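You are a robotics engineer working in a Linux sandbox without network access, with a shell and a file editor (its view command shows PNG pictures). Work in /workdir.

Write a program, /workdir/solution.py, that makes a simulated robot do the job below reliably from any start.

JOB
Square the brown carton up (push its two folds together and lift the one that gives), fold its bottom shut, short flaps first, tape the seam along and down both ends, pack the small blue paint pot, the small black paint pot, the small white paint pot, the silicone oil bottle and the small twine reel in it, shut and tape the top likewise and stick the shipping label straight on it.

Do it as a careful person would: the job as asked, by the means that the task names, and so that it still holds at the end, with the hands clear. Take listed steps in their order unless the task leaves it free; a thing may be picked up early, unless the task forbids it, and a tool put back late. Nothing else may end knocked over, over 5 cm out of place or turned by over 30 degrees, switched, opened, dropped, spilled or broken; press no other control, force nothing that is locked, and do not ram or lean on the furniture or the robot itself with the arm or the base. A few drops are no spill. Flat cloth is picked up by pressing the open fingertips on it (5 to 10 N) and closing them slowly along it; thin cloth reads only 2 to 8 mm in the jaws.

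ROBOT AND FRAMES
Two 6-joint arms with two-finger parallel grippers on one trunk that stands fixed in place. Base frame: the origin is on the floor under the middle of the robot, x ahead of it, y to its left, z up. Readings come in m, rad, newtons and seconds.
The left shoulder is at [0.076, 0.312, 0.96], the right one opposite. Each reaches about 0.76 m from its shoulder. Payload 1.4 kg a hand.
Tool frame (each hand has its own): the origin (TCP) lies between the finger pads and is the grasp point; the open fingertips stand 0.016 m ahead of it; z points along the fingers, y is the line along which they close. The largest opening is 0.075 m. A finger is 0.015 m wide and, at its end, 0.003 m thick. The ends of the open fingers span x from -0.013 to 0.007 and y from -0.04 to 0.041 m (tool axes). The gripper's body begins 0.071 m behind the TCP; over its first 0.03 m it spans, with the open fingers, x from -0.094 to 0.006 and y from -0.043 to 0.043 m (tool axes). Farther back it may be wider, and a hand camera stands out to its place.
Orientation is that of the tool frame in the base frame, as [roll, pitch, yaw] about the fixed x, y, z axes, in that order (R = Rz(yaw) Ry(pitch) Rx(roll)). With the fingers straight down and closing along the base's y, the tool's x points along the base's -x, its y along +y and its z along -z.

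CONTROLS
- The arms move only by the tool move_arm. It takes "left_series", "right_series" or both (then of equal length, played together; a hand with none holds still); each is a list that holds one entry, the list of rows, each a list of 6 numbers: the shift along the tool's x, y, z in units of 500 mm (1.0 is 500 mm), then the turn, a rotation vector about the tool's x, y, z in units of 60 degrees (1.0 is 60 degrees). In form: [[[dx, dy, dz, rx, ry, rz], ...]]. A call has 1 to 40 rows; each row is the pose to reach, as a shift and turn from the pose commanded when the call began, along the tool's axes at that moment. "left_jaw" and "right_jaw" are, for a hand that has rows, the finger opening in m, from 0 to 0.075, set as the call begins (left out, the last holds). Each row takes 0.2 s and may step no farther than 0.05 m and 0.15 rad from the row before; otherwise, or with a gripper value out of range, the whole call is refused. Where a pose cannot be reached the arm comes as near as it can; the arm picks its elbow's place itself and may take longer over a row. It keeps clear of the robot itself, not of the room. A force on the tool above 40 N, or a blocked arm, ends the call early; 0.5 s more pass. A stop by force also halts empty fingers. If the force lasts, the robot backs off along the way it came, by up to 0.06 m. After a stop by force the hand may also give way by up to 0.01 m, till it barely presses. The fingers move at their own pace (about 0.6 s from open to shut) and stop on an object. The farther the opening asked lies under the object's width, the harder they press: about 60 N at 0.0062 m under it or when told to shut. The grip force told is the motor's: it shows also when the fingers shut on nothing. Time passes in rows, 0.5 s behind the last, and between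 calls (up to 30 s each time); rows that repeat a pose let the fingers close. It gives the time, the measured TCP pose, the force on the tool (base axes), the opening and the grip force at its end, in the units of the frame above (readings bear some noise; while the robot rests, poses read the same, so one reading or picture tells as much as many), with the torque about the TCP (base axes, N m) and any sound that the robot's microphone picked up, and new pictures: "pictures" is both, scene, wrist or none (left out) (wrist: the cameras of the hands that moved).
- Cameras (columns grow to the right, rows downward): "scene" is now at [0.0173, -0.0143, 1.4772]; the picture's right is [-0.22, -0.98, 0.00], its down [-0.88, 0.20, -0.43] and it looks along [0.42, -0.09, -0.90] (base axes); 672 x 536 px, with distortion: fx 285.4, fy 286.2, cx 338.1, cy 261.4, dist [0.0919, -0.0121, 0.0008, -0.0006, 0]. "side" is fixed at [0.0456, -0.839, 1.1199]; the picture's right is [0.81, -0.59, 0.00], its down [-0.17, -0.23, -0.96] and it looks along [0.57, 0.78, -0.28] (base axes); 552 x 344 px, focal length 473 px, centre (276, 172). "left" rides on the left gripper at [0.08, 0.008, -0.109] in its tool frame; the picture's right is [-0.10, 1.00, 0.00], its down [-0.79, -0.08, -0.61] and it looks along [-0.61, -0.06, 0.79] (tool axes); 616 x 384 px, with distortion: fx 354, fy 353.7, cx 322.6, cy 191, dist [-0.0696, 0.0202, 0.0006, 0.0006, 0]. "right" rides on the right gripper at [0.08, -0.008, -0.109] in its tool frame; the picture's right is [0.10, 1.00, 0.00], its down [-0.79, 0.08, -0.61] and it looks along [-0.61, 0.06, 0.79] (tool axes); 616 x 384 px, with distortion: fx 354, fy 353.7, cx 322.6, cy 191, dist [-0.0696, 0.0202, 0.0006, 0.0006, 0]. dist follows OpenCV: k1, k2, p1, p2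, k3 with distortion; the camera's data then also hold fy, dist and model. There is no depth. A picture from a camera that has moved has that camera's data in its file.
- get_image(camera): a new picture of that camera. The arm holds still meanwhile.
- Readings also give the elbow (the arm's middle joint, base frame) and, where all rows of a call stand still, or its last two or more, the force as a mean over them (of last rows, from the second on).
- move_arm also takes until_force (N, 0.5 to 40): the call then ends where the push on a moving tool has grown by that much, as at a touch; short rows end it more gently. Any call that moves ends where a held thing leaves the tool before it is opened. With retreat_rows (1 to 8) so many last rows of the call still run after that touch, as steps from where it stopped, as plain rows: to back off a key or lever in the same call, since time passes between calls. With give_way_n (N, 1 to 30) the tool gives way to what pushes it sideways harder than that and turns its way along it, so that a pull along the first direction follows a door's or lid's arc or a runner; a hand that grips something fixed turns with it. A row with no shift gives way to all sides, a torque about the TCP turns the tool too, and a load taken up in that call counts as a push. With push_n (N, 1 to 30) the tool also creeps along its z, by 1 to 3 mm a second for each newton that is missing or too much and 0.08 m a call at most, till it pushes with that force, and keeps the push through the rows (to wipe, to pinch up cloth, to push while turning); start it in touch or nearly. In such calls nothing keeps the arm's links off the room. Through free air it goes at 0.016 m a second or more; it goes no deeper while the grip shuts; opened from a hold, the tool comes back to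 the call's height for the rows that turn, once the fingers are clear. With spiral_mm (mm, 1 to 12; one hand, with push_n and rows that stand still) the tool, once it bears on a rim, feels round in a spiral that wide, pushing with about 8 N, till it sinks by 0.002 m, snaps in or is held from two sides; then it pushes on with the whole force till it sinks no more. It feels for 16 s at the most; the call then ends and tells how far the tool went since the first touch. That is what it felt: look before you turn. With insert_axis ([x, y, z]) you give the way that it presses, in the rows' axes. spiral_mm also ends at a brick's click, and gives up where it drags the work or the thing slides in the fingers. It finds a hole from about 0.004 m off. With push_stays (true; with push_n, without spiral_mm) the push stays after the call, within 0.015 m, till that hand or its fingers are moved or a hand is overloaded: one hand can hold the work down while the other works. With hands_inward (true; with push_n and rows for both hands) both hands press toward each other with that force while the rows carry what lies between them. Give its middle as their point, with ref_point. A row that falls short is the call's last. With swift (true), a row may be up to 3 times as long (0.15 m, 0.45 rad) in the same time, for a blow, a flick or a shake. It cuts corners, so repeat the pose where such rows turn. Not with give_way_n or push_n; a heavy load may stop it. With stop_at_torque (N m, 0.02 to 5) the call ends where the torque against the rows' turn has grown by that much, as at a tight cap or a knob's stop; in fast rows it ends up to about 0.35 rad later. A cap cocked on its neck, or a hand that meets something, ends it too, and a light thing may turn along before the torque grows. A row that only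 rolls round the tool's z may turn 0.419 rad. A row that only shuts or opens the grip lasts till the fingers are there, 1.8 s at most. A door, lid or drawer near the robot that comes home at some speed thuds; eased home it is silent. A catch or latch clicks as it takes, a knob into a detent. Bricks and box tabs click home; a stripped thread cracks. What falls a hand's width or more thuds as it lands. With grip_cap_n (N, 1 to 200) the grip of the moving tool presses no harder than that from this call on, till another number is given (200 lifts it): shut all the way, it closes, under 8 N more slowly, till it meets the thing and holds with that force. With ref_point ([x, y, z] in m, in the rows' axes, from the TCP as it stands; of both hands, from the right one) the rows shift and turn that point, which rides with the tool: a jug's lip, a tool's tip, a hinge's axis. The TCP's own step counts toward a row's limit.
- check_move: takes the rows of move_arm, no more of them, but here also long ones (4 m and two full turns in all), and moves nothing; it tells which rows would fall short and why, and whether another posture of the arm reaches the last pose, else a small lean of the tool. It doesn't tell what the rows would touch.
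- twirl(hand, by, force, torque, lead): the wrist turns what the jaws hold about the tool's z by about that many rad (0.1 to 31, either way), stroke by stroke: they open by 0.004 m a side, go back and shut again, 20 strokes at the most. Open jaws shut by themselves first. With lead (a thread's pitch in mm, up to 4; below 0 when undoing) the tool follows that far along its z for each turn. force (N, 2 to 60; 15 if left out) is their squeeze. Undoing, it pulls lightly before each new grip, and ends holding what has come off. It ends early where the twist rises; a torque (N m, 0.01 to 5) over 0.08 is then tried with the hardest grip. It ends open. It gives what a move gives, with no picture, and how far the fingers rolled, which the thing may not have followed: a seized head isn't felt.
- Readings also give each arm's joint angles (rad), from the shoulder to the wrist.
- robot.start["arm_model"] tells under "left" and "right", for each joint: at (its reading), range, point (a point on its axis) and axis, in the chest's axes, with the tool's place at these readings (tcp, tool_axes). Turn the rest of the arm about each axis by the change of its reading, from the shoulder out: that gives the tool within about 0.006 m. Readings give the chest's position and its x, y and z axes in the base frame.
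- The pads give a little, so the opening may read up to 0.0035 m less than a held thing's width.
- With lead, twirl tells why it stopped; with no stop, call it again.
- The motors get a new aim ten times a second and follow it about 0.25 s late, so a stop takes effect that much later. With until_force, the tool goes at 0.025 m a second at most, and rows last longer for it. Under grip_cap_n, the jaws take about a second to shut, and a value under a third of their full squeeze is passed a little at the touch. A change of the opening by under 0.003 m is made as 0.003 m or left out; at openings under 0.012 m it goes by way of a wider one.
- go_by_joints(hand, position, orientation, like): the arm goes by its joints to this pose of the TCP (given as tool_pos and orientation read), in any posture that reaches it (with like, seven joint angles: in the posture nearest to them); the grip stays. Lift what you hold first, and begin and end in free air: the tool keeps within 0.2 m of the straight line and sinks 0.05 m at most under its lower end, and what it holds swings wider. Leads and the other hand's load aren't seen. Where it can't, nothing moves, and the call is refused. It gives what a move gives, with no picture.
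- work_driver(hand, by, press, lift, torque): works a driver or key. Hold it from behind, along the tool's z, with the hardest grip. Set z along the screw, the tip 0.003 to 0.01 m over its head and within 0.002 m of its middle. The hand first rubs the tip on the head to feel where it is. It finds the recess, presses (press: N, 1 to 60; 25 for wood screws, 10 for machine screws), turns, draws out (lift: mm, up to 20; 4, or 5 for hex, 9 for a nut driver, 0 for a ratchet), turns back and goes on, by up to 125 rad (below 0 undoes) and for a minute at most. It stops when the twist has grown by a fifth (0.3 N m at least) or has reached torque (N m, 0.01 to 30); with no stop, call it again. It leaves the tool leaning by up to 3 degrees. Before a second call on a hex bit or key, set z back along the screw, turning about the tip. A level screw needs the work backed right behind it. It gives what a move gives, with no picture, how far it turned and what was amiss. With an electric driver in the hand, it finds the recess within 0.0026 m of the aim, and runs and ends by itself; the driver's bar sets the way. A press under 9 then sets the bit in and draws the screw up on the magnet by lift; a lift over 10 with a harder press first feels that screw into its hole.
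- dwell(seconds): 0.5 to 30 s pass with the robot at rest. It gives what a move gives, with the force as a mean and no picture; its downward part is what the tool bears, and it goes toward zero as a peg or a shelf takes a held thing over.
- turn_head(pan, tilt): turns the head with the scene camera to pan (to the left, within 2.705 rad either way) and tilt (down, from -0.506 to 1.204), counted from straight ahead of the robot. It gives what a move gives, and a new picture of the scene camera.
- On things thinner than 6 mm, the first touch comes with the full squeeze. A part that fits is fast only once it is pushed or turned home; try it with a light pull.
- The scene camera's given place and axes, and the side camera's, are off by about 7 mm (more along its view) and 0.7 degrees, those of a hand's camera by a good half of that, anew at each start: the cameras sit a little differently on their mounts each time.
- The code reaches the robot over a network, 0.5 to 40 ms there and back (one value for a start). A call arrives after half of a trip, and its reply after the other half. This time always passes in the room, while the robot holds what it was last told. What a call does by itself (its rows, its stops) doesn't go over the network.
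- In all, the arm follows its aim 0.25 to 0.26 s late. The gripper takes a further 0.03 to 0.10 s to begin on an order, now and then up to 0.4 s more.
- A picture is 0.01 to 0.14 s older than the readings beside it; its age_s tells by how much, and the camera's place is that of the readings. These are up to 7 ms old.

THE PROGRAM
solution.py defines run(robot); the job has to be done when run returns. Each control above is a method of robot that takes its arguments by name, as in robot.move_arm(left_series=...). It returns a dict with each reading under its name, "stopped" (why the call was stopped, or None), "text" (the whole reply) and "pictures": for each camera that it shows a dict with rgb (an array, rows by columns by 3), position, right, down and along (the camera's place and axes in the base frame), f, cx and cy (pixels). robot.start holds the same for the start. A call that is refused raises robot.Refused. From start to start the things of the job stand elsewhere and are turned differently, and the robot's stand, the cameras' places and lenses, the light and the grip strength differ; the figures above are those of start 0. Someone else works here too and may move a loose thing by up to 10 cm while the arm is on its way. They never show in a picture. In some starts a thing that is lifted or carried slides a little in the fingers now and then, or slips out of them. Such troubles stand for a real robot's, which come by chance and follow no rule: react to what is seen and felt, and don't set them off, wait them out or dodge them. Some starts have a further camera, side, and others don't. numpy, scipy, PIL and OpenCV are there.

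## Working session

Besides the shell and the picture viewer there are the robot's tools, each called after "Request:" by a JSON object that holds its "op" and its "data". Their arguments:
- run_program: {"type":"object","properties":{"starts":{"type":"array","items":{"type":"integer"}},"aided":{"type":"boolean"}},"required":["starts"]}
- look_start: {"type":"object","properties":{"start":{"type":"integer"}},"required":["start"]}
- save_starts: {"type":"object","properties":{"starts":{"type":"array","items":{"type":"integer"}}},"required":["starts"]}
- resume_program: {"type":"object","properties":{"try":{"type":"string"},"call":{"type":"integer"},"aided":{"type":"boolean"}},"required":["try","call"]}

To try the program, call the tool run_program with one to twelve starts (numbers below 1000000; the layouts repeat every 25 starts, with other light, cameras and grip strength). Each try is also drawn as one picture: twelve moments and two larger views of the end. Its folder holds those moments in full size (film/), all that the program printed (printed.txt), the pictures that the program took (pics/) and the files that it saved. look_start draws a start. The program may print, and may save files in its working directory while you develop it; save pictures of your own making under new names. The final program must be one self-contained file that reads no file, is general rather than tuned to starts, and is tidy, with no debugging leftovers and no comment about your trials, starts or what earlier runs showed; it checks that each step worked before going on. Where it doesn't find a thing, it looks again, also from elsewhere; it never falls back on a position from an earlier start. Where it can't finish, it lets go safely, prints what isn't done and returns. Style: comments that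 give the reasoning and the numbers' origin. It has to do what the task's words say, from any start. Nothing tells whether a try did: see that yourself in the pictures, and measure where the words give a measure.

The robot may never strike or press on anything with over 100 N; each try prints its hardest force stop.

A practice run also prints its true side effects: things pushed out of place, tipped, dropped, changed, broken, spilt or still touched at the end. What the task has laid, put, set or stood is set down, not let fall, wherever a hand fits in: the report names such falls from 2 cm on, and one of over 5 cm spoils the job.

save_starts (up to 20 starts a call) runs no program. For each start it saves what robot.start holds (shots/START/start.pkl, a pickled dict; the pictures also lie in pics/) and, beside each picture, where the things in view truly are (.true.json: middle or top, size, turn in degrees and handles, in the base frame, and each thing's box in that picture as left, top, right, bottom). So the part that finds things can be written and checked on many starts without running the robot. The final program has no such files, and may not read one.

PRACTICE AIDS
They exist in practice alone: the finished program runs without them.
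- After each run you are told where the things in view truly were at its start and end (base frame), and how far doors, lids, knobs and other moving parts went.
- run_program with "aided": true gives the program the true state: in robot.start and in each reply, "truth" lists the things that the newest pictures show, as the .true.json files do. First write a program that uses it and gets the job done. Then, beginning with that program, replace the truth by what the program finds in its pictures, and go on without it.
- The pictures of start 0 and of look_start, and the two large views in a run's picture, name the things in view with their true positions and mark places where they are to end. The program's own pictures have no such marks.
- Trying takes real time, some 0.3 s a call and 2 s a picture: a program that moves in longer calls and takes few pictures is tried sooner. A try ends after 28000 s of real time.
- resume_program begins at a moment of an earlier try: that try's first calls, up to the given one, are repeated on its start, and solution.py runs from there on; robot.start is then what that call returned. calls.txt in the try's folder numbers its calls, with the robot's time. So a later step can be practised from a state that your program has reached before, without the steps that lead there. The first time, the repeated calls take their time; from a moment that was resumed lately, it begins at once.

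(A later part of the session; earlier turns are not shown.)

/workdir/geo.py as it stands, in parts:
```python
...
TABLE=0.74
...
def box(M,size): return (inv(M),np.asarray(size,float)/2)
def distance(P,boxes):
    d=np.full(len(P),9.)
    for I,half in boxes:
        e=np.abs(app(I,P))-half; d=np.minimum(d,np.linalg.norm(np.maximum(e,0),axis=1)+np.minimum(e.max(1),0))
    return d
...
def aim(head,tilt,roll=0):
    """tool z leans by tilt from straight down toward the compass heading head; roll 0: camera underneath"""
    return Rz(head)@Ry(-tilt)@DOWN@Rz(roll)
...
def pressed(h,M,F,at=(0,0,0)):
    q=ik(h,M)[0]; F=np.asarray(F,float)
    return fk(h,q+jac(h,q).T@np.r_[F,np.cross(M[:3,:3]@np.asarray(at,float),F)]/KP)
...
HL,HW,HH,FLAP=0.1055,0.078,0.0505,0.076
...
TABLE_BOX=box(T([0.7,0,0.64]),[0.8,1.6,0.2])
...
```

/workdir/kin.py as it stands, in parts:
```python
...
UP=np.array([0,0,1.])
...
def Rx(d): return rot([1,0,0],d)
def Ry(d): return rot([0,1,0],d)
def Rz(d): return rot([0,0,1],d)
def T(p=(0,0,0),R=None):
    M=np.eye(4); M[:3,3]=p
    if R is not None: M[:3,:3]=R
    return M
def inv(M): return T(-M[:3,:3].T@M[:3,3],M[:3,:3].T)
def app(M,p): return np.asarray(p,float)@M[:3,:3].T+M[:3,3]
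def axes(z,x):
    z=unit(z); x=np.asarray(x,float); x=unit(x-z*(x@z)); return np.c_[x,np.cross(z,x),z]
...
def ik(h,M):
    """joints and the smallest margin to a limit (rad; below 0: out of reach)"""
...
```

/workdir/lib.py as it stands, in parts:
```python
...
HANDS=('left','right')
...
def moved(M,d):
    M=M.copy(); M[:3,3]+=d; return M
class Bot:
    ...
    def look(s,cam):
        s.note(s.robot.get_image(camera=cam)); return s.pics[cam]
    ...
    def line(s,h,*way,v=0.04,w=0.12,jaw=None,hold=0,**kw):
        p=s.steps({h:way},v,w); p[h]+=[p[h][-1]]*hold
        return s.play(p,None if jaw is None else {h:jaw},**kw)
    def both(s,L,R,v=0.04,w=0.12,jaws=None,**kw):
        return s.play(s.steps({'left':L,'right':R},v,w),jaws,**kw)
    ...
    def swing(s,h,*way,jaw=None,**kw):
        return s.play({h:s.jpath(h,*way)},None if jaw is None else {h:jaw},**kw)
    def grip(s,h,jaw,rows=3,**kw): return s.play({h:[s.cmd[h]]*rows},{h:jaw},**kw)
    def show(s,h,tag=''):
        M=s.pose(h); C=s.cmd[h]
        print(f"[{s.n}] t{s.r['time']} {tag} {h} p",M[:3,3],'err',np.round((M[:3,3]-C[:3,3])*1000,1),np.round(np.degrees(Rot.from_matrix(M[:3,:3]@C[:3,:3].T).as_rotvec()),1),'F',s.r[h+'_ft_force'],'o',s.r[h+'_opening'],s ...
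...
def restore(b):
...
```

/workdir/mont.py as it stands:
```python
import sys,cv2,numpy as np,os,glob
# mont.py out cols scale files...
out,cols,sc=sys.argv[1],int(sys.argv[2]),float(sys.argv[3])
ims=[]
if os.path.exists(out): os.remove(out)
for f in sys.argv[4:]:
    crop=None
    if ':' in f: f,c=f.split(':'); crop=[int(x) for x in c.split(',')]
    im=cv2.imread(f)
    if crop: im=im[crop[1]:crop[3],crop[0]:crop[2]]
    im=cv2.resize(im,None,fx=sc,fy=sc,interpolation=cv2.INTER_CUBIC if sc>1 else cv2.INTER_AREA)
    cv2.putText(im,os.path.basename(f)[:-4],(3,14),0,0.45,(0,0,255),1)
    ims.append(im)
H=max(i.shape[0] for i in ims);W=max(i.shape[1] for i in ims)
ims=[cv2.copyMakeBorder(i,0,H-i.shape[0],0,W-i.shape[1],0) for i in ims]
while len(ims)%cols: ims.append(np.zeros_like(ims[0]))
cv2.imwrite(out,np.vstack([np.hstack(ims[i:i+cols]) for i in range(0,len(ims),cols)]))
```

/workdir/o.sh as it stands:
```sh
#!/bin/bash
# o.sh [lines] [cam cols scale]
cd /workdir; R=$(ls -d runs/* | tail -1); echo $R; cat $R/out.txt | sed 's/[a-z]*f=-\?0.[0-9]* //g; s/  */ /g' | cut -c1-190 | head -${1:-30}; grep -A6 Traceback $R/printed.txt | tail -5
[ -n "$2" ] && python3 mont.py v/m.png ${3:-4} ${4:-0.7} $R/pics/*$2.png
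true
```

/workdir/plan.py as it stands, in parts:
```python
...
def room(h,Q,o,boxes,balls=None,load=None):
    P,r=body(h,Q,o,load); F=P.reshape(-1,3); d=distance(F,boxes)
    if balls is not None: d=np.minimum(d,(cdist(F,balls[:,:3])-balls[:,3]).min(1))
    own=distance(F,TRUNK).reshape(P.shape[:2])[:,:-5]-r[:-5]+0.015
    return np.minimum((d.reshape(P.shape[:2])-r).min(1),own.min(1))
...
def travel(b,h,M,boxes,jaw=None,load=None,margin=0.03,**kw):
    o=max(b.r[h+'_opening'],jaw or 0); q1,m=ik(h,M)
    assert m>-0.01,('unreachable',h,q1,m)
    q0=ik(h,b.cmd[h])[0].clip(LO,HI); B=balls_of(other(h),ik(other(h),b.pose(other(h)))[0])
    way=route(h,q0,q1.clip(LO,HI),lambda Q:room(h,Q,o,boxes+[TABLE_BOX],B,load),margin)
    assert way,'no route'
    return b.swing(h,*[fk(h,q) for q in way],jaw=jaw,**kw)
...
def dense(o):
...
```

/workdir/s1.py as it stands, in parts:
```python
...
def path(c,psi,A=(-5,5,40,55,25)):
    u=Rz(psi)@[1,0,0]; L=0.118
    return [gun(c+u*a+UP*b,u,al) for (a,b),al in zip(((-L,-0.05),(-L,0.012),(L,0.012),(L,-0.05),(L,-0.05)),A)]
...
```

```bash
cd /workdir; ./o.sh 30 side 4 0.6
```

```text
runs/030_start15
restored from /workdir/runs/024_start15/log.pkl
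[3] t62.5 right p [ 0.385 -0.189 0.914] err [-4.1 -8. 16.7] [-2.3 -3.3 -1.9] F [-0.2, -1.2, 3.2] o 0.0028 51.0 
 carton [0.5, -0.166, 0.745] -97.0 2 bbf=-16.6 bw=103.4 lw=76.6 rw=76.6
[4] t63.6 right p [ 0.427 -0.193 0.962] err [-8.5 -2.7 -5. ] [-1.8 0.8 -0.1] F [-0.3, 0.4, -2.2] o 0.0028 51.1 
 carton [0.495, -0.163, 0.777] -94.0 16 bbf=-5.0 bw=101.1 lw=78.9 rw=78.9
[5] t65.0 right p [ 0.391 -0.196 1.017] err [-5.9 -0.9 1.7] [-1.1 -0.8 0.6] F [0.2, 0.1, -0.9] o 0.0028 51.2 
 carton [0.381, -0.167, 0.818] -89.0 38 bbf=-6.8 bw=101.2 lw=78.8 rw=78.8
[6] t66.2 right p [ 0.421 -0.18 1.03 ] err [ 2.4 1.3 14.2] [ 0.9 -4.3 -1.2] F [0.0, -0.3, 0.3] o 0.0028 50.6 
 carton [0.364, -0.155, 0.836] -87.0 50 bbf=-8.4 bw=101.2 lw=78.8 rw=78.8
 carton [0.361, -0.155, 0.832] -86.0 47 bbf=-3.1 bw=101.3 lw=78.7 rw=78.7
 carton [0.401, -0.154, 0.859] -86.0 68 bw=100.4 lw=79.6 rw=79.6
 carton [0.409, -0.153, 0.862] -86.0 71 bw=100.5 lw=79.5 rw=79.5
```

View /workdir/v/m.png

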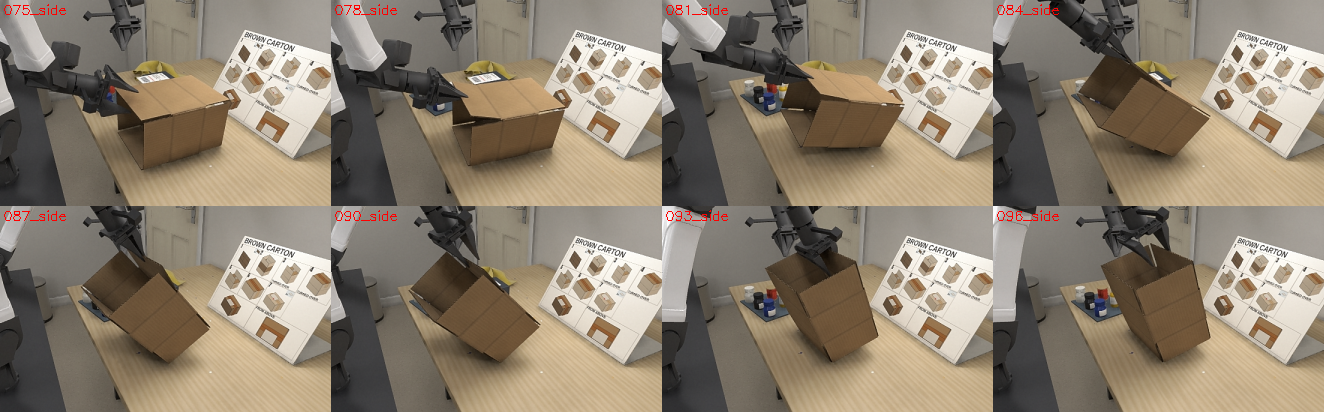

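```bash
cd /workdir; cat >> plan.py <<'E'
def ctruth(b,end='bottom',say=True):
    """frame on the table under the standing carton: y toward the end that is on the left"""
    b.truth={}; b.look('scene'); t=b.truth; P={}
    for n in ('left','right','front','back'):
        v=t.get(f'brown carton {n} {end} flap')
        if v: P[n]=np.array(v['pivot'])
    ang={n.split()[2][0]+n.split()[3][0]:v['now'] for n,v in t.items() if 'now' in v and ('wall' not in n or 'left' in n or 'right' in n)}
    if 'left' in P and 'right' in P: c=(P['left']+P['right'])/2; u=P['left']-P['right']
    elif 'front' in P and 'back' in P: c=(P['front']+P['back'])/2; u=np.cross(UP,P['back']-P['front'])
    else: print('   no carton',list(P),ang); return None
    if 'front' in P: u=np.array(t[f'brown carton front {end} flap']['axis'])
    if u[1]<0: u=-u
    yaw=np.degrees(np.arctan2(-u[0],u[1]))
    if say: print('   C',c,round(yaw),' '.join(f'{k}={v}' for k,v in sorted(ang.items(),key=lambda x:x[0][::-1]) if abs(v)>1))
    return T([c[0],c[1],TABLE],Rz(yaw))
def tipat(p,R): return T(p,R)@T([0.003,0,-0.016])
E
cat > solution.py <<'E'
import sys; sys.path.insert(0,'/workdir')
from lib import *
from plan import *
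def run(robot):
    sys.stdout=open('out.txt','w',buffering=1)
    b=Bot(robot); restore(b); h='right'
    b.line(h,moved(b.cmd[h],[0.07,0,-0.01]),jaw=0.075,v=0.02); b.line(h,b.cmd[h]@T([0,0,-0.08]))
    b.swing(h,T([0.3,-0.45,1.08],aim(0,30)))
    b.swing('left',T([0.35,0.25,1.05],aim(-30,30)))
    C=ctruth(b); g=T([0,-HL,0.253-0.025],aim(0,22))
    travel(b,h,C@g@T([0,0,-0.07]),[box(C@T([0,0,0.126]),[0.16,0.215,0.253])],jaw=0.06); b.line(h,C@g); b.grip(h,0,3); b.show(h); ctruth(b)
    D=T([0.42,-0.18,TABLE],Rz(15))
    b.line(h,moved(C@g,UP*0.015),moved(D@g,UP*0.015),D@g,v=0.03); b.show(h); ctruth(b)
    b.grip(h,0.05); b.line(h,D@g@T([0,0,-0.08])); C=ctruth(b); b.look('side')
    def arc(a,R=0.055,s=-1): return C@tipat([0,s*(HL-R*np.sin(np.radians(a))),0.177+R*np.cos(np.radians(a))],aim(45,25,45))
    b.line(h,moved(arc(-35),UP*0.08),arc(-35),jaw=0)
    for m in (20,60,90,120,145):
        b.line(h,*[arc(a) for a in np.linspace(-10,m,8)],v=0.02); b.show(h); ctruth(b); b.look('side')
        b.line(h,*[arc(a) for a in np.linspace(m,-20,8)],v=0.02); ctruth(b)
    b.line(h,moved(arc(-20),UP*0.1)); robot.dwell(seconds=20); ctruth(b); b.look('side')
E
```

```text
(no output)
```

Request:
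{"op": "resume_program", "data": {"try": "runs/030_start15", "call": 81, "aided": true}}

```text
start 15: the program crashed; ended at 78 s after 5 calls; force stops 0; side effects: none; picture: runs/031_start15/film.png
truly, at the start (base frame, m): brown carton middle [0.475, -0.122, 0.742], turned -90.0 degrees; small blue paint pot middle [0.383, 0.095, 0.776], turned 95.0 degrees; brown carton inside top [0.43, -0.122, 0.821], turned -90.0 degrees; small black paint pot middle [0.366, 0.171, 0.776], turned 103.0 degrees; small white paint pot middle [0.349, 0.247, 0.776], turned 111.0 degrees; silicone oil bottle middle [0.454, 0.144, 0.783], turned 103.0 degrees; small twine reel middle [0.434, 0.232, 0.772], turned -77.0 degrees; shipping label middle [0.589, 0.14, 0.815], turned -90.0 degrees; brown carton left bottom flap middle [0.389, -0.094, 0.748], turned to 0.0 degrees (shut 90.0, open 0.0); brown carton front bottom flap middle [0.385, -0.122, 0.742], turned to 0.0 degrees (shut 90.0, open 0.0); brown carton left wall middle [0.475, -0.094, 0.748], turned to 2.0 degrees (shut 90.0, open 0.0); brown carton back bottom flap middle [0.385, -0.277, 0.751], turned to 0.0 degrees (shut 90.0, open 0.0); brown carton right bottom flap middle [0.389, -0.305, 0.744], turned to -0.0 degrees (shut 90.0, open 0.0); brown carton back wall middle [0.475, -0.277, 0.751], turned to 178.0 degrees (shut 90.0, open 0.0); brown carton right wall middle [0.475, -0.305, 0.744], turned to 2.0 degrees (shut 90.0, open 0.0); brown carton left top flap middle [0.561, -0.094, 0.748], turned to 0.0 degrees (shut 90.0, open 0.0)
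truly, at the end (base frame, m): brown carton middle [0.478, -0.147, 0.869], turned -86.0 degrees; small blue paint pot middle [0.383, 0.095, 0.776], turned 95.0 degrees; brown carton inside top [0.557, -0.142, 0.914], turned -86.0 degrees; small black paint pot middle [0.366, 0.171, 0.776], turned 103.0 degrees; small white paint pot middle [0.349, 0.247, 0.776], turned 111.0 degrees; silicone oil bottle middle [0.454, 0.144, 0.783], turned 103.0 degrees; small twine reel middle [0.434, 0.232, 0.772], turned -77.0 degrees; shipping label middle [0.589, 0.14, 0.815], turned -90.0 degrees; order board middle [0.407, 0.18, 0.743], turned 103.0 degrees; brown carton right bottom flap middle [0.564, -0.262, 0.955], turned to -0.0 degrees (shut 90.0, open 0.0); brown carton left bottom flap middle [0.55, -0.049, 0.955], turned to -0.4 degrees (shut 90.0, open 0.0); brown carton front bottom flap middle [0.478, -0.147, 0.959], turned to 0.5 degrees (shut 90.0, open 0.0); label feeder middle [0.615, 0.14, 0.777], turned -90.0 degrees; brown carton left wall middle [0.55, -0.049, 0.869], turned to 79.5 degrees (shut 90.0, open 0.0); brown carton right wall middle [0.564, -0.262, 0.869], turned to 79.5 degrees (shut 90.0, open 0.0); red tape gun middle [0.423, -0.683, 0.769], turned -1.0 degrees
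truly, parts that move: brown carton left bottom flap turns from 90 (shut) to 0 (open) degrees: 0 at the start, -0.4 to 0 on the way, -0.4 at the end; brown carton front bottom flap turns from 90 (shut) to 0 (open) degrees: 0 at the start, 0 to 0.5 on the way, 0.5 at the end; brown carton left wall turns from 90 (shut) to 0 (open) degrees: 2 at the start, 2 to 84.1 on the way, 79.5 at the end; brown carton back bottom flap turns from 90 (shut) to 0 (open) degrees: 0 at the start, -16.6 to 0 on the way, -1.1 at the end; brown carton right bottom flap turns from 90 (shut) to 0 (open) degrees: -0 at the start, -0 to -0 on the way, -0 at the end; brown carton back wall turns from 90 (shut) to 0 (open) degrees: 178 at the start, 95.9 to 178 on the way, 100.5 at the end; brown carton right wall turns from 90 (shut) to 0 (open) degrees: 2 at the start, 2 to 84.1 on the way, 79.5 at the end; brown carton left top flap turns from 90 (shut) to 0 (open) degrees: 0 at the start, 0 to 0 on the way, 0 at the end
Traceback (most recent call last):
  File "solution.py", line 11, in run
    travel(b,h,C@g@T([0,0,-0.07]),[box(C@T([0,0,0.126]),[0.16,0.215,0.253])],jaw=0.06); b.line(h,C@g); b.grip(h,0,3); b.show(h); ctruth(b)
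    ~~~~~~^^^^^^^^^^^^^^^^^^^^^^^^^^^^^^^^^^^^^^^^^^^^^^^^^^^^^^^^^^^^^^^^^^^^^^^^^^^^
  File "/workdir/plan.py", line 51, in travel
    assert m>-0.01,('unreachable',h,q1,m)
           ^^^^^^^
AssertionError: ('unreachable', 'right', array([0.078, 0.873, 0.339, 1.546, 1.574, 0.008]), np.float64(-0.043662934733835757))
```

```bash
cd /workdir; ./o.sh 30 side 4 0.6
```

```text
runs/031_start15
restored from /workdir/runs/030_start15/log.pkl
 C [ 0.557 -0.155 0.916] 4 lw=79.5 rw=79.5
  File "<frozen runpy>", line 88, in _run_code
  File "solution.py", line 11, in run
    travel(b,h,C@g@T([0,0,-0.07]),[box(C@T([0,0,0.126]),[0.16,0.215,0.253])],jaw=0.06); b.line(h,C@g); b.grip(h,0,3); b.show(h); ctruth(b)
```

View /workdir/v/m.png

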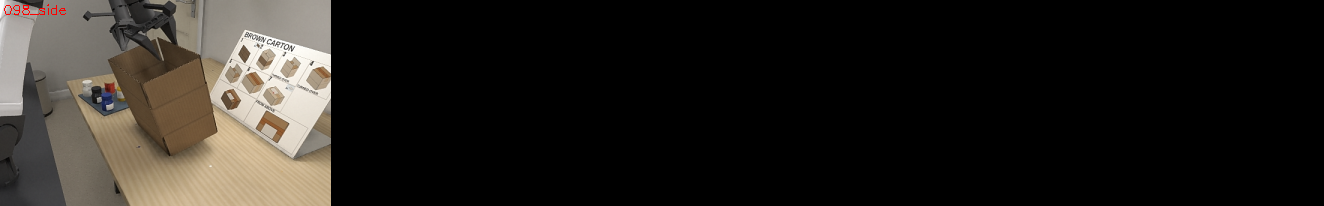

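```bash
cd /workdir; cat >> plan.py <<'E'
def choose(h,options,boxes=(),o=0.0,say=True):
    """options: (name, list of poses); the one with the best joint margin and room"""
    best=None
    for name,Ms in options:
        qm=[ik(h,M) for M in Ms]; m=min(x[1] for x in qm)
        if m<0 and best: continue
        c=room(h,np.array([x[0] for x in qm]),o,list(boxes)+[TABLE_BOX]).min() if m>0 else 0
        sc=min(m,0.25)+10*min(c,0.015)-name[0]
        if best is None or sc>best[0]: best=(sc,name,Ms,m,c)
    if say: print('   chose',h,np.round(best[1][1:],3),round(best[3],2),round(best[4],3))
    return best[1][1:]
def stand_box(C,top=0.253): return box(C@T([0,0,top/2]),[0.16,0.215,top])
E
cat > solution.py <<'E'
import sys; sys.path.insert(0,'/workdir')
from lib import *
from plan import *
def run(robot):
    sys.stdout=open('out.txt','w',buffering=1)
    b=Bot(robot); restore(b); h='right'
    C=ctruth(b); D=T([0.42,-0.18,TABLE],Rz(15)); G=lambda t:T([0,-HL,0.253-0.025],aim(0,t))
    t,=choose(h,[((t/500,t),[C@G(t)@T([0,0,-0.06]),C@G(t),D@G(t)]) for t in range(10,60,5)]); g=G(t)
    travel(b,h,C@g@T([0,0,-0.06]),[stand_box(C)],jaw=0.06); b.line(h,C@g); b.grip(h,0,3); b.show(h); ctruth(b)
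    b.line(h,moved(C@g,UP*0.015),moved(D@g,UP*0.015),D@g,v=0.03); b.show(h); ctruth(b)
    b.grip(h,0.05); b.line(h,D@g@T([0,0,-0.08])); C=ctruth(b); b.look('side')
    def arc(a,R=0.055,s=-1): return C@tipat([0,s*(HL-R*np.sin(np.radians(a))),0.177+R*np.cos(np.radians(a))],aim(45,25,45))
    b.line(h,moved(arc(-35),UP*0.06),arc(-35),jaw=0)
    for m in (20,60,90,120,145):
        b.line(h,*[arc(a) for a in np.linspace(-10,m,8)],v=0.02); b.show(h); ctruth(b); b.look('side')
        b.line(h,*[arc(a) for a in np.linspace(m,-20,8)],v=0.02); ctruth(b)
    b.line(h,moved(arc(-20),UP*0.08)); robot.dwell(seconds=20); ctruth(b); b.look('side')
E
```

```text
(no output)
```

Request:
{"op": "resume_program", "data": {"try": "runs/031_start15", "call": 86, "aided": true}}

```text
start 15: the program ran to its end; ended at 134 s after 41 calls; force stops 0; side effects: none; picture: runs/032_start15/film.png
truly, at the start (base frame, m): brown carton middle [0.475, -0.122, 0.742], turned -90.0 degrees; small blue paint pot middle [0.383, 0.095, 0.776], turned 95.0 degrees; brown carton inside top [0.43, -0.122, 0.821], turned -90.0 degrees; small black paint pot middle [0.366, 0.171, 0.776], turned 103.0 degrees; small white paint pot middle [0.349, 0.247, 0.776], turned 111.0 degrees; silicone oil bottle middle [0.454, 0.144, 0.783], turned 103.0 degrees; small twine reel middle [0.434, 0.232, 0.772], turned -77.0 degrees; shipping label middle [0.589, 0.14, 0.815], turned -90.0 degrees; brown carton left bottom flap middle [0.389, -0.094, 0.748], turned to 0.0 degrees (shut 90.0, open 0.0); brown carton front bottom flap middle [0.385, -0.122, 0.742], turned to 0.0 degrees (shut 90.0, open 0.0); brown carton left wall middle [0.475, -0.094, 0.748], turned to 2.0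 degrees (shut 90.0, open 0.0); brown carton back bottom flap middle [0.385, -0.277, 0.751], turned to 0.0 degrees (shut 90.0, open 0.0); brown carton right bottom flap middle [0.389, -0.305, 0.744], turned to -0.0 degrees (shut 90.0, open 0.0); brown carton back wall middle [0.475, -0.277, 0.751], turned to 178.0 degrees (shut 90.0, open 0.0); brown carton right wall middle [0.475, -0.305, 0.744], turned to 2.0 degrees (shut 90.0, open 0.0); brown carton left top flap middle [0.561, -0.094, 0.748], turned to 0.0 degrees (shut 90.0, open 0.0)
truly, at the end (base frame, m): brown carton middle [0.343, -0.122, 0.869], turned -78.0 degrees; small blue paint pot middle [0.383, 0.095, 0.776], turned 95.0 degrees; brown carton inside top [0.42, -0.106, 0.914], turned -78.0 degrees; small black paint pot middle [0.366, 0.171, 0.776], turned 103.0 degrees; small white paint pot middle [0.349, 0.247, 0.776], turned 111.0 degrees; silicone oil bottle middle [0.454, 0.144, 0.783], turned 103.0 degrees; small twine reel middle [0.434, 0.232, 0.772], turned -77.0 degrees; shipping label middle [0.589, 0.14, 0.815], turned -90.0 degrees; brown carton right bottom flap middle [0.444, -0.22, 0.955], turned to 1.2 degrees (shut 90.0, open 0.0); brown carton right wall middle [0.444, -0.221, 0.869], turned to 82.0 degrees (shut 90.0, open 0.0); brown carton back bottom flap middle [0.502, -0.11, 0.959], turned to -1.1 degrees (shut 90.0, open 0.0); brown carton front bottom flap middle [0.343, -0.122, 0.959], turned to 0.5 degrees (shut 90.0, open 0.0); brown carton back wall middle [0.501, -0.11, 0.869], turned to 98.0 degrees (shut 90.0, open 0.0); brown carton left bottom flap middle [0.4, -0.011, 0.955], turned to -0.4 degrees (shut 90.0, open 0.0); brown carton right top flap middle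 [0.444, -0.221, 0.783], turned to -0.0 degrees (shut 90.0, open 0.0); order board middle [0.407, 0.18, 0.743], turned 103.0 degrees
truly, parts that move: brown carton left bottom flap turns from 90 (shut) to 0 (open) degrees: 0 at the start, -0.4 to 0 on the way, -0.4 at the end; brown carton front bottom flap turns from 90 (shut) to 0 (open) degrees: 0 at the start, 0 to 0.5 on the way, 0.5 at the end; brown carton left wall turns from 90 (shut) to 0 (open) degrees: 2 at the start, 2 to 87.2 on the way, 87.1 at the end; brown carton back bottom flap turns from 90 (shut) to 0 (open) degrees: 0 at the start, -1.1 to 0 on the way, -1.1 at the end; brown carton right bottom flap turns from 90 (shut) to 0 (open) degrees: -0 at the start, -2 to 1.9 on the way, 1.2 at the end; brown carton back wall turns from 90 (shut) to 0 (open) degrees: 178 at the start, 92.8 to 178 on the way, 98 at the end; brown carton right wall turns from 90 (shut) to 0 (open) degrees: 2 at the start, 2 to 87.2 on the way, 82 at the end; brown carton left top flap turns from 90 (shut) to 0 (open) degrees: 0 at the start, 0 to 0 on the way, 0 at the end
```

```bash
cd /workdir; ./o.sh 30 side 4 0.6
```

```text
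runs/032_start15
restored from /workdir/runs/031_start15/log.pkl
 C [ 0.557 -0.155 0.916] 4 lw=79.5 rw=79.5
 chose right [30] 0.38 0.167
[3] t82.3 right p [ 0.56 -0.26 0.984] err [-4.6 0.8 15.7] [-0.2 -1.4 0.5] F [0.2, -0.5, 2.2] o 0.0025 51.0 
 C [ 0.552 -0.151 0.916] 7 bb=-1.1 lw=82.7 rw=82.7
[4] t84.0 right p [ 0.447 -0.281 0.983] err [-0.1 0.6 14.9] [ 0.1 -2. -0.3] F [1.8, 0.2, 6.6] o 0.0025 51.1 
 C [ 0.429 -0.175 0.916] 12 bb=-1.1 rb=1.1 lw=87.2 rw=87.2
 C [ 0.43 -0.175 0.916] 12 bb=-1.1 rb=1.1 lw=87.1 rw=87.1
[8] t90.7 right p [ 0.438 -0.267 0.984] err [-4.4 -1.6 2. ] [-0.2 -0.1 0.6] F [2.6, 0.0, 0.0] o 0.0 35.5 
 C [ 0.426 -0.155 0.916] 12 bb=-1.1 rb=1.7 rw=83.4
 C [ 0.426 -0.155 0.916] 12 bb=-1.1 rb=1.5 bt=1.1 rw=83.4
[10] t95.0 right p [ 0.434 -0.239 0.96 ] err [-2.4 -1.7 2. ] [-0.3 -0.4 0.6] F [1.2, -0.5, 0.7] o 0.0 35.0 
 C [ 0.423 -0.127 0.916] 12 bb=-1.1 rb=1.7 rw=82.7
 C [ 0.422 -0.127 0.916] 12 bb=-1.1 rb=1.5 bt=1.1 rw=82.7
[12] t99.3 right p [ 0.431 -0.231 0.937] err [-3.1 -1.1 6. ] [-0.2 -0.5 0.6] F [1.3, -0.3, 0.8] o 0.0 35.2 
 C [ 0.422 -0.118 0.92 ] 12 bb=-1.1 rb=1.9 bt=1.1 rw=82.0
 C [ 0.422 -0.118 0.916] 12 bb=-1.1 rb=1.5 bt=1.1 rw=82.0
[14] t103.5 right p [ 0.434 -0.232 0.93 ] err [-2.4 4.8 26.6] [ 1.6 -2.1 0.5] F [0.8, -0.9, 11.7] o 0.0 35.6 
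 C [ 0.424 -0.117 0.92 ] 12 bb=-1.1 bt=2.8 rw=82.1
 C [ 0.422 -0.117 0.916] 12 bb=-1.1 rb=1.3 bt=1.6 rw=82.1
[16] t109.2 right p [ 0.439 -0.238 0.929] err [-0.3 14.9 43.7] [ 4.4 -3.2 -0.2] F [-1.2, -0.7, 17.2] o 0.0 35.4 
 C [ 0.427 -0.118 0.921] 12 bb=-1.1 rb=-1.9 bt=4.8 ft=-3.4 rw=82.1
 C [ 0.422 -0.117 0.916] 12 bb=-1.1 rb=1.2 bt=1.5 rw=82.0
 SHORT right row 2 (row 2: joint 4 at its end (1 is at the shoulder); short by 0.009 m and 0.0 rad)
 C [ 0.422 -0.117 0.916] 12 bb=-1.1 rb=1.2 rw=82.0
```

View /workdir/v/m.png

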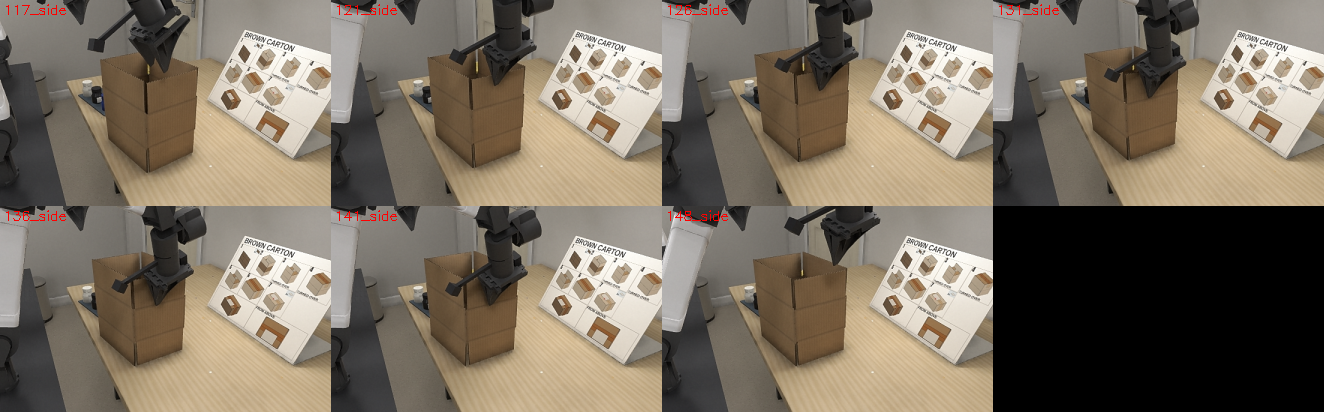

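```bash
cd /workdir; cat >> plan.py <<'E'
import itertools
SIDES={'left':(np.array([0,1.,0]),HL,HW),'right':(np.array([0,-1.,0]),HL,HW),'far':(np.array([1.,0,0]),HW,HL),'near':(np.array([-1.,0,0]),HW,HL)}
def hinge(C,H,side,a):
    """frame on the flap: origin mid hinge, z along the flap, x its outer normal"""
    n,d,_=SIDES[side]; return C@T(n*d+UP*H,axes(UP,n)@Ry(-a))
def plates(C,H,ang):
    out=[]
    for side,(n,d,half) in SIDES.items():
        out.append(box(hinge(C,H,side,0)@T([0,0,-H/2]),[0.004,2*half,H]))
        if side in ang: out.append(box(hinge(C,H,side,ang[side])@T([0,0,FLAP/2]),[0.004,2*half,FLAP]))
    return out
def on_flap(C,H,side,a,R,rot,s=0,gap=0.003): return tipat(app(hinge(C,H,side,a),[gap,s,R]),rot)
DENSE=dense(0.0); DENSE=DENSE[DENSE[:,2]<-0.005][::3]
def pick(h,poses,obst,heads,tilts,rolls,say=True,pref=lambda hd,t,r:0,pts=DENSE):
    """poses(R)->list of poses, obst: list of boxes for each"""
    res=[]
    for hd,t,r in itertools.product(heads,tilts,rolls):
        Ms=poses(aim(hd,t,r)); m=min(ik(h,M)[1] for M in (Ms[0],Ms[-1]))
        if m<0.05: continue
        c=min(distance(app(M,pts),B).min() for M,B in zip(Ms,obst))
        res.append((min(m,0.2)+20*min(c,0.012)-pref(hd,t,r),hd,t,r,round(m,2),round(c,3)))
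    res.sort(key=lambda x:-x[0])
    if say: print('   pick',h,*[tuple(float(v) for v in x[1:]) for x in res[:3]])
    return aim(*res[0][1:4])
E
cat > t1.py <<'E'
from plan import *
for c,yaw in (((0.422,-0.117),12),((0.45,-0.28),15),((0.45,-0.28),0)):
  C=T([*c,TABLE],Rz(yaw)); H=0.177
  for A in ((0,45,90),(60,100,135)):
   for h in ('left','right'):
    s=SIDE[h]
    pick(h,lambda R:[on_flap(C,H,h,a,0.05,R) for a in A],[plates(C,H,{h:a,'far':0,'near':0}) for a in A],s*np.arange(0,100,15),range(10,60,10),range(-90,91,30),pref=lambda hd,t,r:-0.001*np.sin(np.radians(abs(hd)))*t)
E
time python3 t1.py
```

```text
   pick left (-60.0, 50.0, -90.0, 0.78, 0.01) (-60.0, 50.0, 0.0, 1.14, 0.009) (-75.0, 50.0, 0.0, 1.0, 0.008)
   pick right (75.0, 50.0, 90.0, 0.46, 0.009) (75.0, 40.0, 60.0, 0.39, 0.008) (75.0, 50.0, 30.0, 0.48, 0.007)
   pick left (0.0, 20.0, -30.0, 0.24, 0.008) (-15.0, 20.0, -30.0, 0.28, 0.006) (0.0, 30.0, -30.0, 0.54, 0.006)
   pick right (15.0, 10.0, -90.0, 0.43, 0.011) (0.0, 10.0, -90.0, 0.4, 0.01) (30.0, 10.0, -60.0, 0.41, 0.01)
   pick left (-60.0, 50.0, -90.0, 0.55, 0.01) (-60.0, 50.0, 0.0, 0.28, 0.009) (-60.0, 50.0, -30.0, 0.29, 0.008)
   pick right (60.0, 50.0, 60.0, 0.2, 0.005) (60.0, 50.0, 90.0, 0.2, 0.004) (60.0, 40.0, 30.0, 0.19, 0.004)
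   pick left (-90.0, 50.0, 60.0, 0.31, -0.002) (-75.0, 50.0, 30.0, 0.28, -0.002) (-75.0, 50.0, -90.0, 0.29, -0.002)
   pick right (15.0, 10.0, -90.0, 0.19, 0.01) (0.0, 10.0, -90.0, 0.43, 0.01) (0.0, 20.0, -30.0, 0.61, 0.01)
   pick left (-75.0, 50.0, -90.0, 0.2, 0.01) (-60.0, 50.0, -60.0, 0.32, 0.008) (-60.0, 50.0, -90.0, 0.47, 0.007)
   pick right (60.0, 50.0, 90.0, 0.21, 0.008) (60.0, 50.0, 30.0, 0.23, 0.007) (60.0, 50.0, 60.0, 0.2, 0.007)
   pick left (-60.0, 50.0, -60.0, 0.29, -0.001) (-75.0, 50.0, 30.0, 0.2, -0.002) (-60.0, 50.0, 30.0, 0.26, -0.002)
   pick right (0.0, 10.0, -90.0, 0.45, 0.01) (15.0, 10.0, -60.0, 0.41, 0.01) (30.0, 10.0, -60.0, 0.4, 0.009)
real	0m2.667s
user	0m2.767s
sys	0m0.052s
```

```bash
cd /workdir; cat > solution.py <<'E'
import sys; sys.path.insert(0,'/workdir')
from lib import *
from plan import *
def run(robot):
    sys.stdout=open('out.txt','w',buffering=1)
    b=Bot(robot); restore(b); H=0.177
    C=ctruth(b); R={'left':aim(-70,45,-60),'right':aim(70,45,60)}
    P=lambda h,a,r=0.05:on_flap(C,H,h,a,r,R[h])
    for h in HANDS: travel(b,h,P(h,-30,0.06),[stand_box(C)],jaw=0)
    def fold(a0,a1):
        A=np.linspace(a0,a1,7)[1:]; b.both([P('left',a) for a in A],[P('right',a) for a in A],v=0.02)
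    for m in (35,65,95):
        fold(-30 if m==35 else -10,m); b.show('left'); b.show('right'); ctruth(b); b.look('side'); fold(m,-10); ctruth(b)
    b.line('left',moved(b.cmd['left'],[-0.03,0.12,0.08])); C=ctruth(b)
    h='right'; Rr=aim(10,12,-90)
    travel(b,h,tipat(app(C,[0,-0.06,0.28]),Rr),[stand_box(C)])
    for side,ms in (('right',(115,135,155)),('left',(140,))):
      for m in ms:
        Q=lambda a:on_flap(C,H,side,a,0.05,Rr)
        b.line(h,moved(Q(45),UP*0.06),*[Q(a) for a in np.linspace(45,m,7)],v=0.02); b.show(h); ctruth(b); b.look('side')
        b.line(h,moved(Q(90),UP*0.1)); C=ctruth(b)
    robot.dwell(seconds=20); ctruth(b)
E
```

```text
(no output)
```

Request:
{"op": "resume_program", "data": {"try": "runs/032_start15", "call": 127, "aided": true}}

```text
start 15: the program ran to its end; ended at 191 s after 43 calls; force stops 0; side effects: none; picture: runs/033_start15/film.png
truly, at the start (base frame, m): brown carton middle [0.475, -0.122, 0.742], turned -90.0 degrees; small blue paint pot middle [0.383, 0.095, 0.776], turned 95.0 degrees; brown carton inside top [0.43, -0.122, 0.821], turned -90.0 degrees; small black paint pot middle [0.366, 0.171, 0.776], turned 103.0 degrees; small white paint pot middle [0.349, 0.247, 0.776], turned 111.0 degrees; silicone oil bottle middle [0.454, 0.144, 0.783], turned 103.0 degrees; small twine reel middle [0.434, 0.232, 0.772], turned -77.0 degrees; shipping label middle [0.589, 0.14, 0.815], turned -90.0 degrees; brown carton left bottom flap middle [0.389, -0.094, 0.748], turned to 0.0 degrees (shut 90.0, open 0.0); brown carton front bottom flap middle [0.385, -0.122, 0.742], turned to 0.0 degrees (shut 90.0, open 0.0); brown carton left wall middle [0.475, -0.094, 0.748], turned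 to 2.0 degrees (shut 90.0, open 0.0); brown carton back bottom flap middle [0.385, -0.277, 0.751], turned to 0.0 degrees (shut 90.0, open 0.0); brown carton right bottom flap middle [0.389, -0.305, 0.744], turned to -0.0 degrees (shut 90.0, open 0.0); brown carton back wall middle [0.475, -0.277, 0.751], turned to 178.0 degrees (shut 90.0, open 0.0); brown carton right wall middle [0.475, -0.305, 0.744], turned to 2.0 degrees (shut 90.0, open 0.0); brown carton left top flap middle [0.561, -0.094, 0.748], turned to 0.0 degrees (shut 90.0, open 0.0)
truly, at the end (base frame, m): brown carton middle [0.352, -0.168, 0.869], turned -38.0 degrees; small blue paint pot middle [0.383, 0.095, 0.776], turned 95.0 degrees; brown carton inside top [0.401, -0.105, 0.914], turned -38.0 degrees; small black paint pot middle [0.366, 0.171, 0.776], turned 103.0 degrees; small white paint pot middle [0.349, 0.247, 0.776], turned 111.0 degrees; silicone oil bottle middle [0.454, 0.144, 0.783], turned 103.0 degrees; small twine reel middle [0.434, 0.232, 0.772], turned -77.0 degrees; shipping label middle [0.589, 0.14, 0.815], turned -90.0 degrees; brown carton left bottom flap middle [0.332, -0.055, 0.955], turned to -1.3 degrees (shut 90.0, open 0.0); brown carton front bottom flap middle [0.352, -0.168, 0.959], turned to 0.0 degrees (shut 90.0, open 0.0); brown carton back bottom flap middle [0.482, -0.073, 0.959], turned to -3.8 degrees (shut 90.0, open 0.0); brown carton left wall middle [0.333, -0.056, 0.869], turned to 73.3 degrees (shut 90.0, open 0.0); brown carton right bottom flap middle [0.5, -0.187, 0.955], turned to 1.1 degrees (shut 90.0, open 0.0); brown carton back wall middle [0.481, -0.075, 0.869], turned to 106.7 degrees (shut 90.0, open 0.0); brown carton right wall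 middle [0.501, -0.187, 0.869], turned to 73.3 degrees (shut 90.0, open 0.0); brown carton left top flap middle [0.333, -0.056, 0.783], turned to 1.4 degrees (shut 90.0, open 0.0)
truly, parts that move: brown carton left bottom flap turns from 90 (shut) to 0 (open) degrees: 0 at the start, -1.3 to 7.9 on the way, -1.3 at the end; brown carton front bottom flap turns from 90 (shut) to 0 (open) degrees: 0 at the start, -0.7 to 0.5 on the way, 0 at the end; brown carton left wall turns from 90 (shut) to 0 (open) degrees: 2 at the start, 2 to 87.2 on the way, 73.3 at the end; brown carton back bottom flap turns from 90 (shut) to 0 (open) degrees: 0 at the start, -4 to 0 on the way, -3.8 at the end; brown carton right bottom flap turns from 90 (shut) to 0 (open) degrees: -0 at the start, -2 to 9 on the way, 1.1 at the end; brown carton back wall turns from 90 (shut) to 0 (open) degrees: 178 at the start, 92.8 to 178 on the way, 106.7 at the end; brown carton right wall turns from 90 (shut) to 0 (open) degrees: 2 at the start, 2 to 87.2 on the way, 73.3 at the end; brown carton left top flap turns from 90 (shut) to 0 (open) degrees: 0 at the start, 0 to 4 on the way, 1.4 at the end
```

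```bash
cd /workdir; ./o.sh 40 side 4 0.6
```

```text
runs/033_start15
restored from /workdir/runs/032_start15/log.pkl
 C [ 0.422 -0.117 0.916] 12 bb=-1.1 rb=1.2 rw=82.0
[3] t138.8 left p [ 0.4 -0.012 0.968] err [ 0.9 15.9 -2.1] [1.5 0.4 1.1] F [-3.2, 5.7, 0.4] o 0.0 38.5 
[3] t138.8 right p [ 0.444 -0.219 0.968] err [ 12.3 -14.2 -1.9] [-1.9 -1.9 -1.2] F [1.4, -5.4, 1.5] o 0.0 35.5 
 C [ 0.419 -0.11 0.916] 18 bb=-1.1 lb=7.9 rb=9.0 lw=72.6 rw=72.6
 C [ 0.415 -0.112 0.916] 19 bb=-1.1 lb=1.4 rb=1.4 lw=71.5 rw=71.5
[5] t142.3 left p [ 0.4 -0.037 0.95 ] err [-2.1 8.3 -0.9] [0.8 0.8 0.1] F [-0.6, 2.0, -1.0] o 0.0 38.2 
[5] t142.3 right p [ 0.434 -0.192 0.949] err [ 5.8 -4.2 -1.7] [-0.3 -0.5 -0.1] F [2.2, -1.6, 0.5] o 0.0 35.3 
 C [ 0.409 -0.107 0.916] 48 bb=-1.5 lb=2.2 rb=2.5 lw=40.4 rw=40.4
 C [ 0.41 -0.11 0.916] 44 bb=-1.5 lb=1.5 rb=1.4 lw=61.1 rw=61.1
[7] t145.8 left p [ 0.407 -0.048 0.937] err [ 3.8 3.7 10.7] [-0.8 -1.2 0.2] F [0.8, 0.4, 1.2] o 0.0 38.6 
[7] t145.8 right p [ 0.432 -0.184 0.932] err [ 5.5 -2.8 6. ] [ 0.3 -1.2 0.1] F [0.3, -0.8, 0.8] o 0.0 35.8 
 C [ 0.402 -0.106 0.916] 55 bb=-1.5 lb=1.3 rb=1.4 lw=37.6 rw=37.6
 C [ 0.384 -0.096 0.916] 59 bb=-1.5 lb=1.2 rb=1.4 lw=60.9 rw=60.9
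 C [ 0.384 -0.096 0.916] 59 bb=-1.5 lb=1.2 rb=1.4 rw=60.9
[11] t155.7 right p [ 0.441 -0.12 0.927] err [ 9.1 10.3 13.2] [ 3.1 -2.5 0.1] F [-0.8, -1.5, 0.2] o 0.0 35.5 
 C [ 0.394 -0.099 0.919] 59 bb=-3.4 lb=1.2 rb=1.4 lw=69.4 rw=69.4
 C [ 0.394 -0.104 0.916] 60 bb=-3.5 lb=1.2 rb=1.4 lw=69.8 rw=69.8
[13] t160.0 right p [ 0.455 -0.135 0.908] err [4.9 6. 8.2] [ 1.5 -1.1 -0. ] F [-0.6, -0.4, 0.1] o 0.0 35.3 
 C [ 0.399 -0.097 0.923] 60 bb=-4.0 rb=1.4 rw=70.1
 C [ 0.402 -0.099 0.916] 63 bb=-3.9 lb=1.2 rb=1.4 lw=70.3 rw=70.3
[15] t164.3 right p [ 0.473 -0.137 0.895] err [0.7 1.6 6.6] [ 0.7 -0.3 -0.2] F [-0.3, -0.1, -0.3] o 0.0 35.7 
 C [ 0.414 -0.096 0.92 ] 70 bb=-3.9 rb=1.4 rw=70.9
 C [ 0.413 -0.096 0.916] 70 bb=-3.9 lb=1.2 rb=1.4 lw=70.9 rw=70.9
[17] t169.3 right p [ 0.352 -0.064 0.909] err [ 8.1 10.6 12.4] [ 3.7 -2.2 0.3] F [-0.1, 0.3, 4.8] o 0.0 35.2 
 C [ 0.373 -0.067 0.942] 57 bb=-3.8 lb=-1.1 lt=4.0 lw=72.8 rw=72.8
 C [ 0.416 -0.121 0.916] 52 bb=-3.8 lb=-1.3 rb=1.1 lt=1.4 lw=73.3 rw=73.3
 C [ 0.416 -0.121 0.916] 52 bb=-3.8 lb=-1.3 rb=1.1 lt=1.4 lw=73.3 rw=73.3
```

View /workdir/v/m.png

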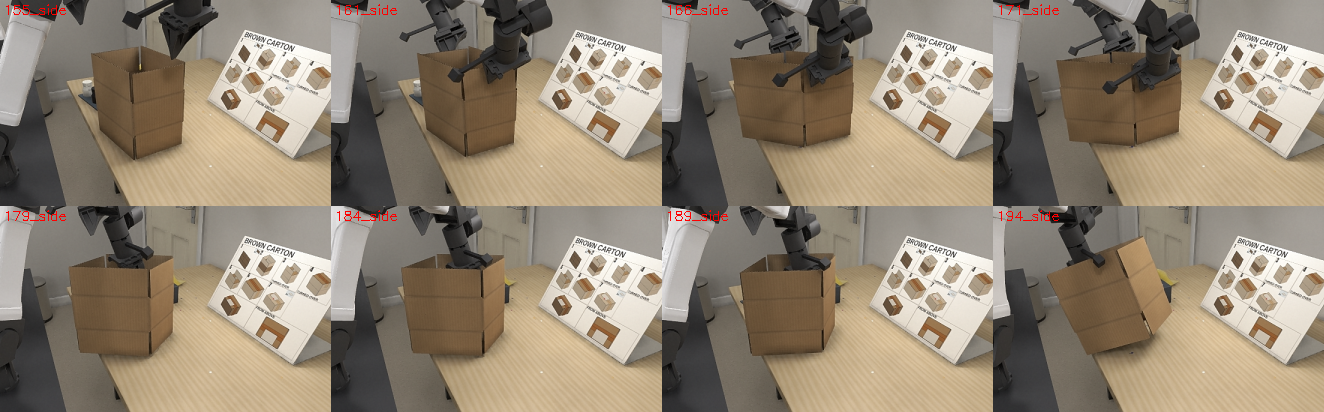

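```bash
cd /workdir; cat > e_fold.py <<'E'
import sys; sys.path.insert(0,'/workdir')
from lib import *
from plan import *
SLOPE=np.array([-0.032,0,-0.012]); TOE=np.array([-0.011,0,0.016])
def edge(h,C,H,side,a,R,F=0,up=0):
    Hn=hinge(C,H,side,a); M=T(app(Hn,[0,0,FLAP]),R)@T(-SLOPE); at=SLOPE
    toe=app(inv(Hn),app(M,TOE))
    if toe[0]<0: M=T(app(Hn,[0.002,toe[1],FLAP-0.033]),R)@T(-TOE); at=TOE
    return pressed(h,moved(M,UP*up),-UP*F,at)
def run(robot):
    sys.stdout=open('out.txt','w',buffering=1)
    b=Bot(robot); restore(b); H=0.177; h='right'
    C=ctruth(b)
    for side,R,ms in (('right',aim(-30,22,-132),(25,60,90,135)),('left',aim(55,28,130),(135,))):
      R=axes(C[:3,:3]@Rx(15*SIDES[side][0][1])@Ry(-20)@[0,0,-1],C[:3,:3]@SIDES[side][0])
      print([round(float(ik(h,edge(h,C,H,side,a,R,5,0.04*(a==0)))[1]),2) for a in (0,45,90,135)])
      travel(b,h,edge(h,C,H,side,0,R,0,0.045),[stand_box(C)],jaw=0,margin=0.015); a0=0
      for m in ms:
        b.line(h,edge(h,C,H,side,a0,R,0,0.03),edge(h,C,H,side,a0,R,4),v=0.02); b.show(h)
        b.line(h,*[edge(h,C,H,side,a,R,5) for a in np.linspace(a0,m,9)],v=0.02); b.show(h); ctruth(b); b.look('side')
        b.line(h,*[edge(h,C,H,side,a,R,0,0.015) for a in np.linspace(m,a0,6)],edge(h,C,H,side,a0,R,0,0.045),v=0.03); C=ctruth(b)
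        a0=b.truth.get(f'brown carton {side} bottom flap',{'now':a0})['now']
    robot.dwell(seconds=20); ctruth(b)
E
cp e_fold.py solution.py; python3 - <<'E'
from e_fold import *
C=T([0.422,-0.117,TABLE],Rz(12))
for side in ('right','left'):
    R=axes(C[:3,:3]@Rx(15*SIDES[side][0][1])@Ry(-20)@[0,0,-1],C[:3,:3]@SIDES[side][0]); print(R[:,2])
    print([(round(float(ik('right',edge('right',C,.177,side,a,R,5,0.045*(a==0)))[1]),2),round(float(distance(app(edge('right',C,.177,side,a,R),DENSE),plates(C,.177,{'near':0,'far':0})).min()),3)) for a in (0,45,90,135)])
E
```

```text
[ 0.385 -0.167 -0.908]
[(0.39, 0.034), (0.6, 0.02), (0.7, 0.012), (0.79, 0.011)]
[ 0.284  0.309 -0.908]
[(0.08, 0.042), (0.2, 0.023), (0.25, 0.009), (0.22, 0.007)]
```

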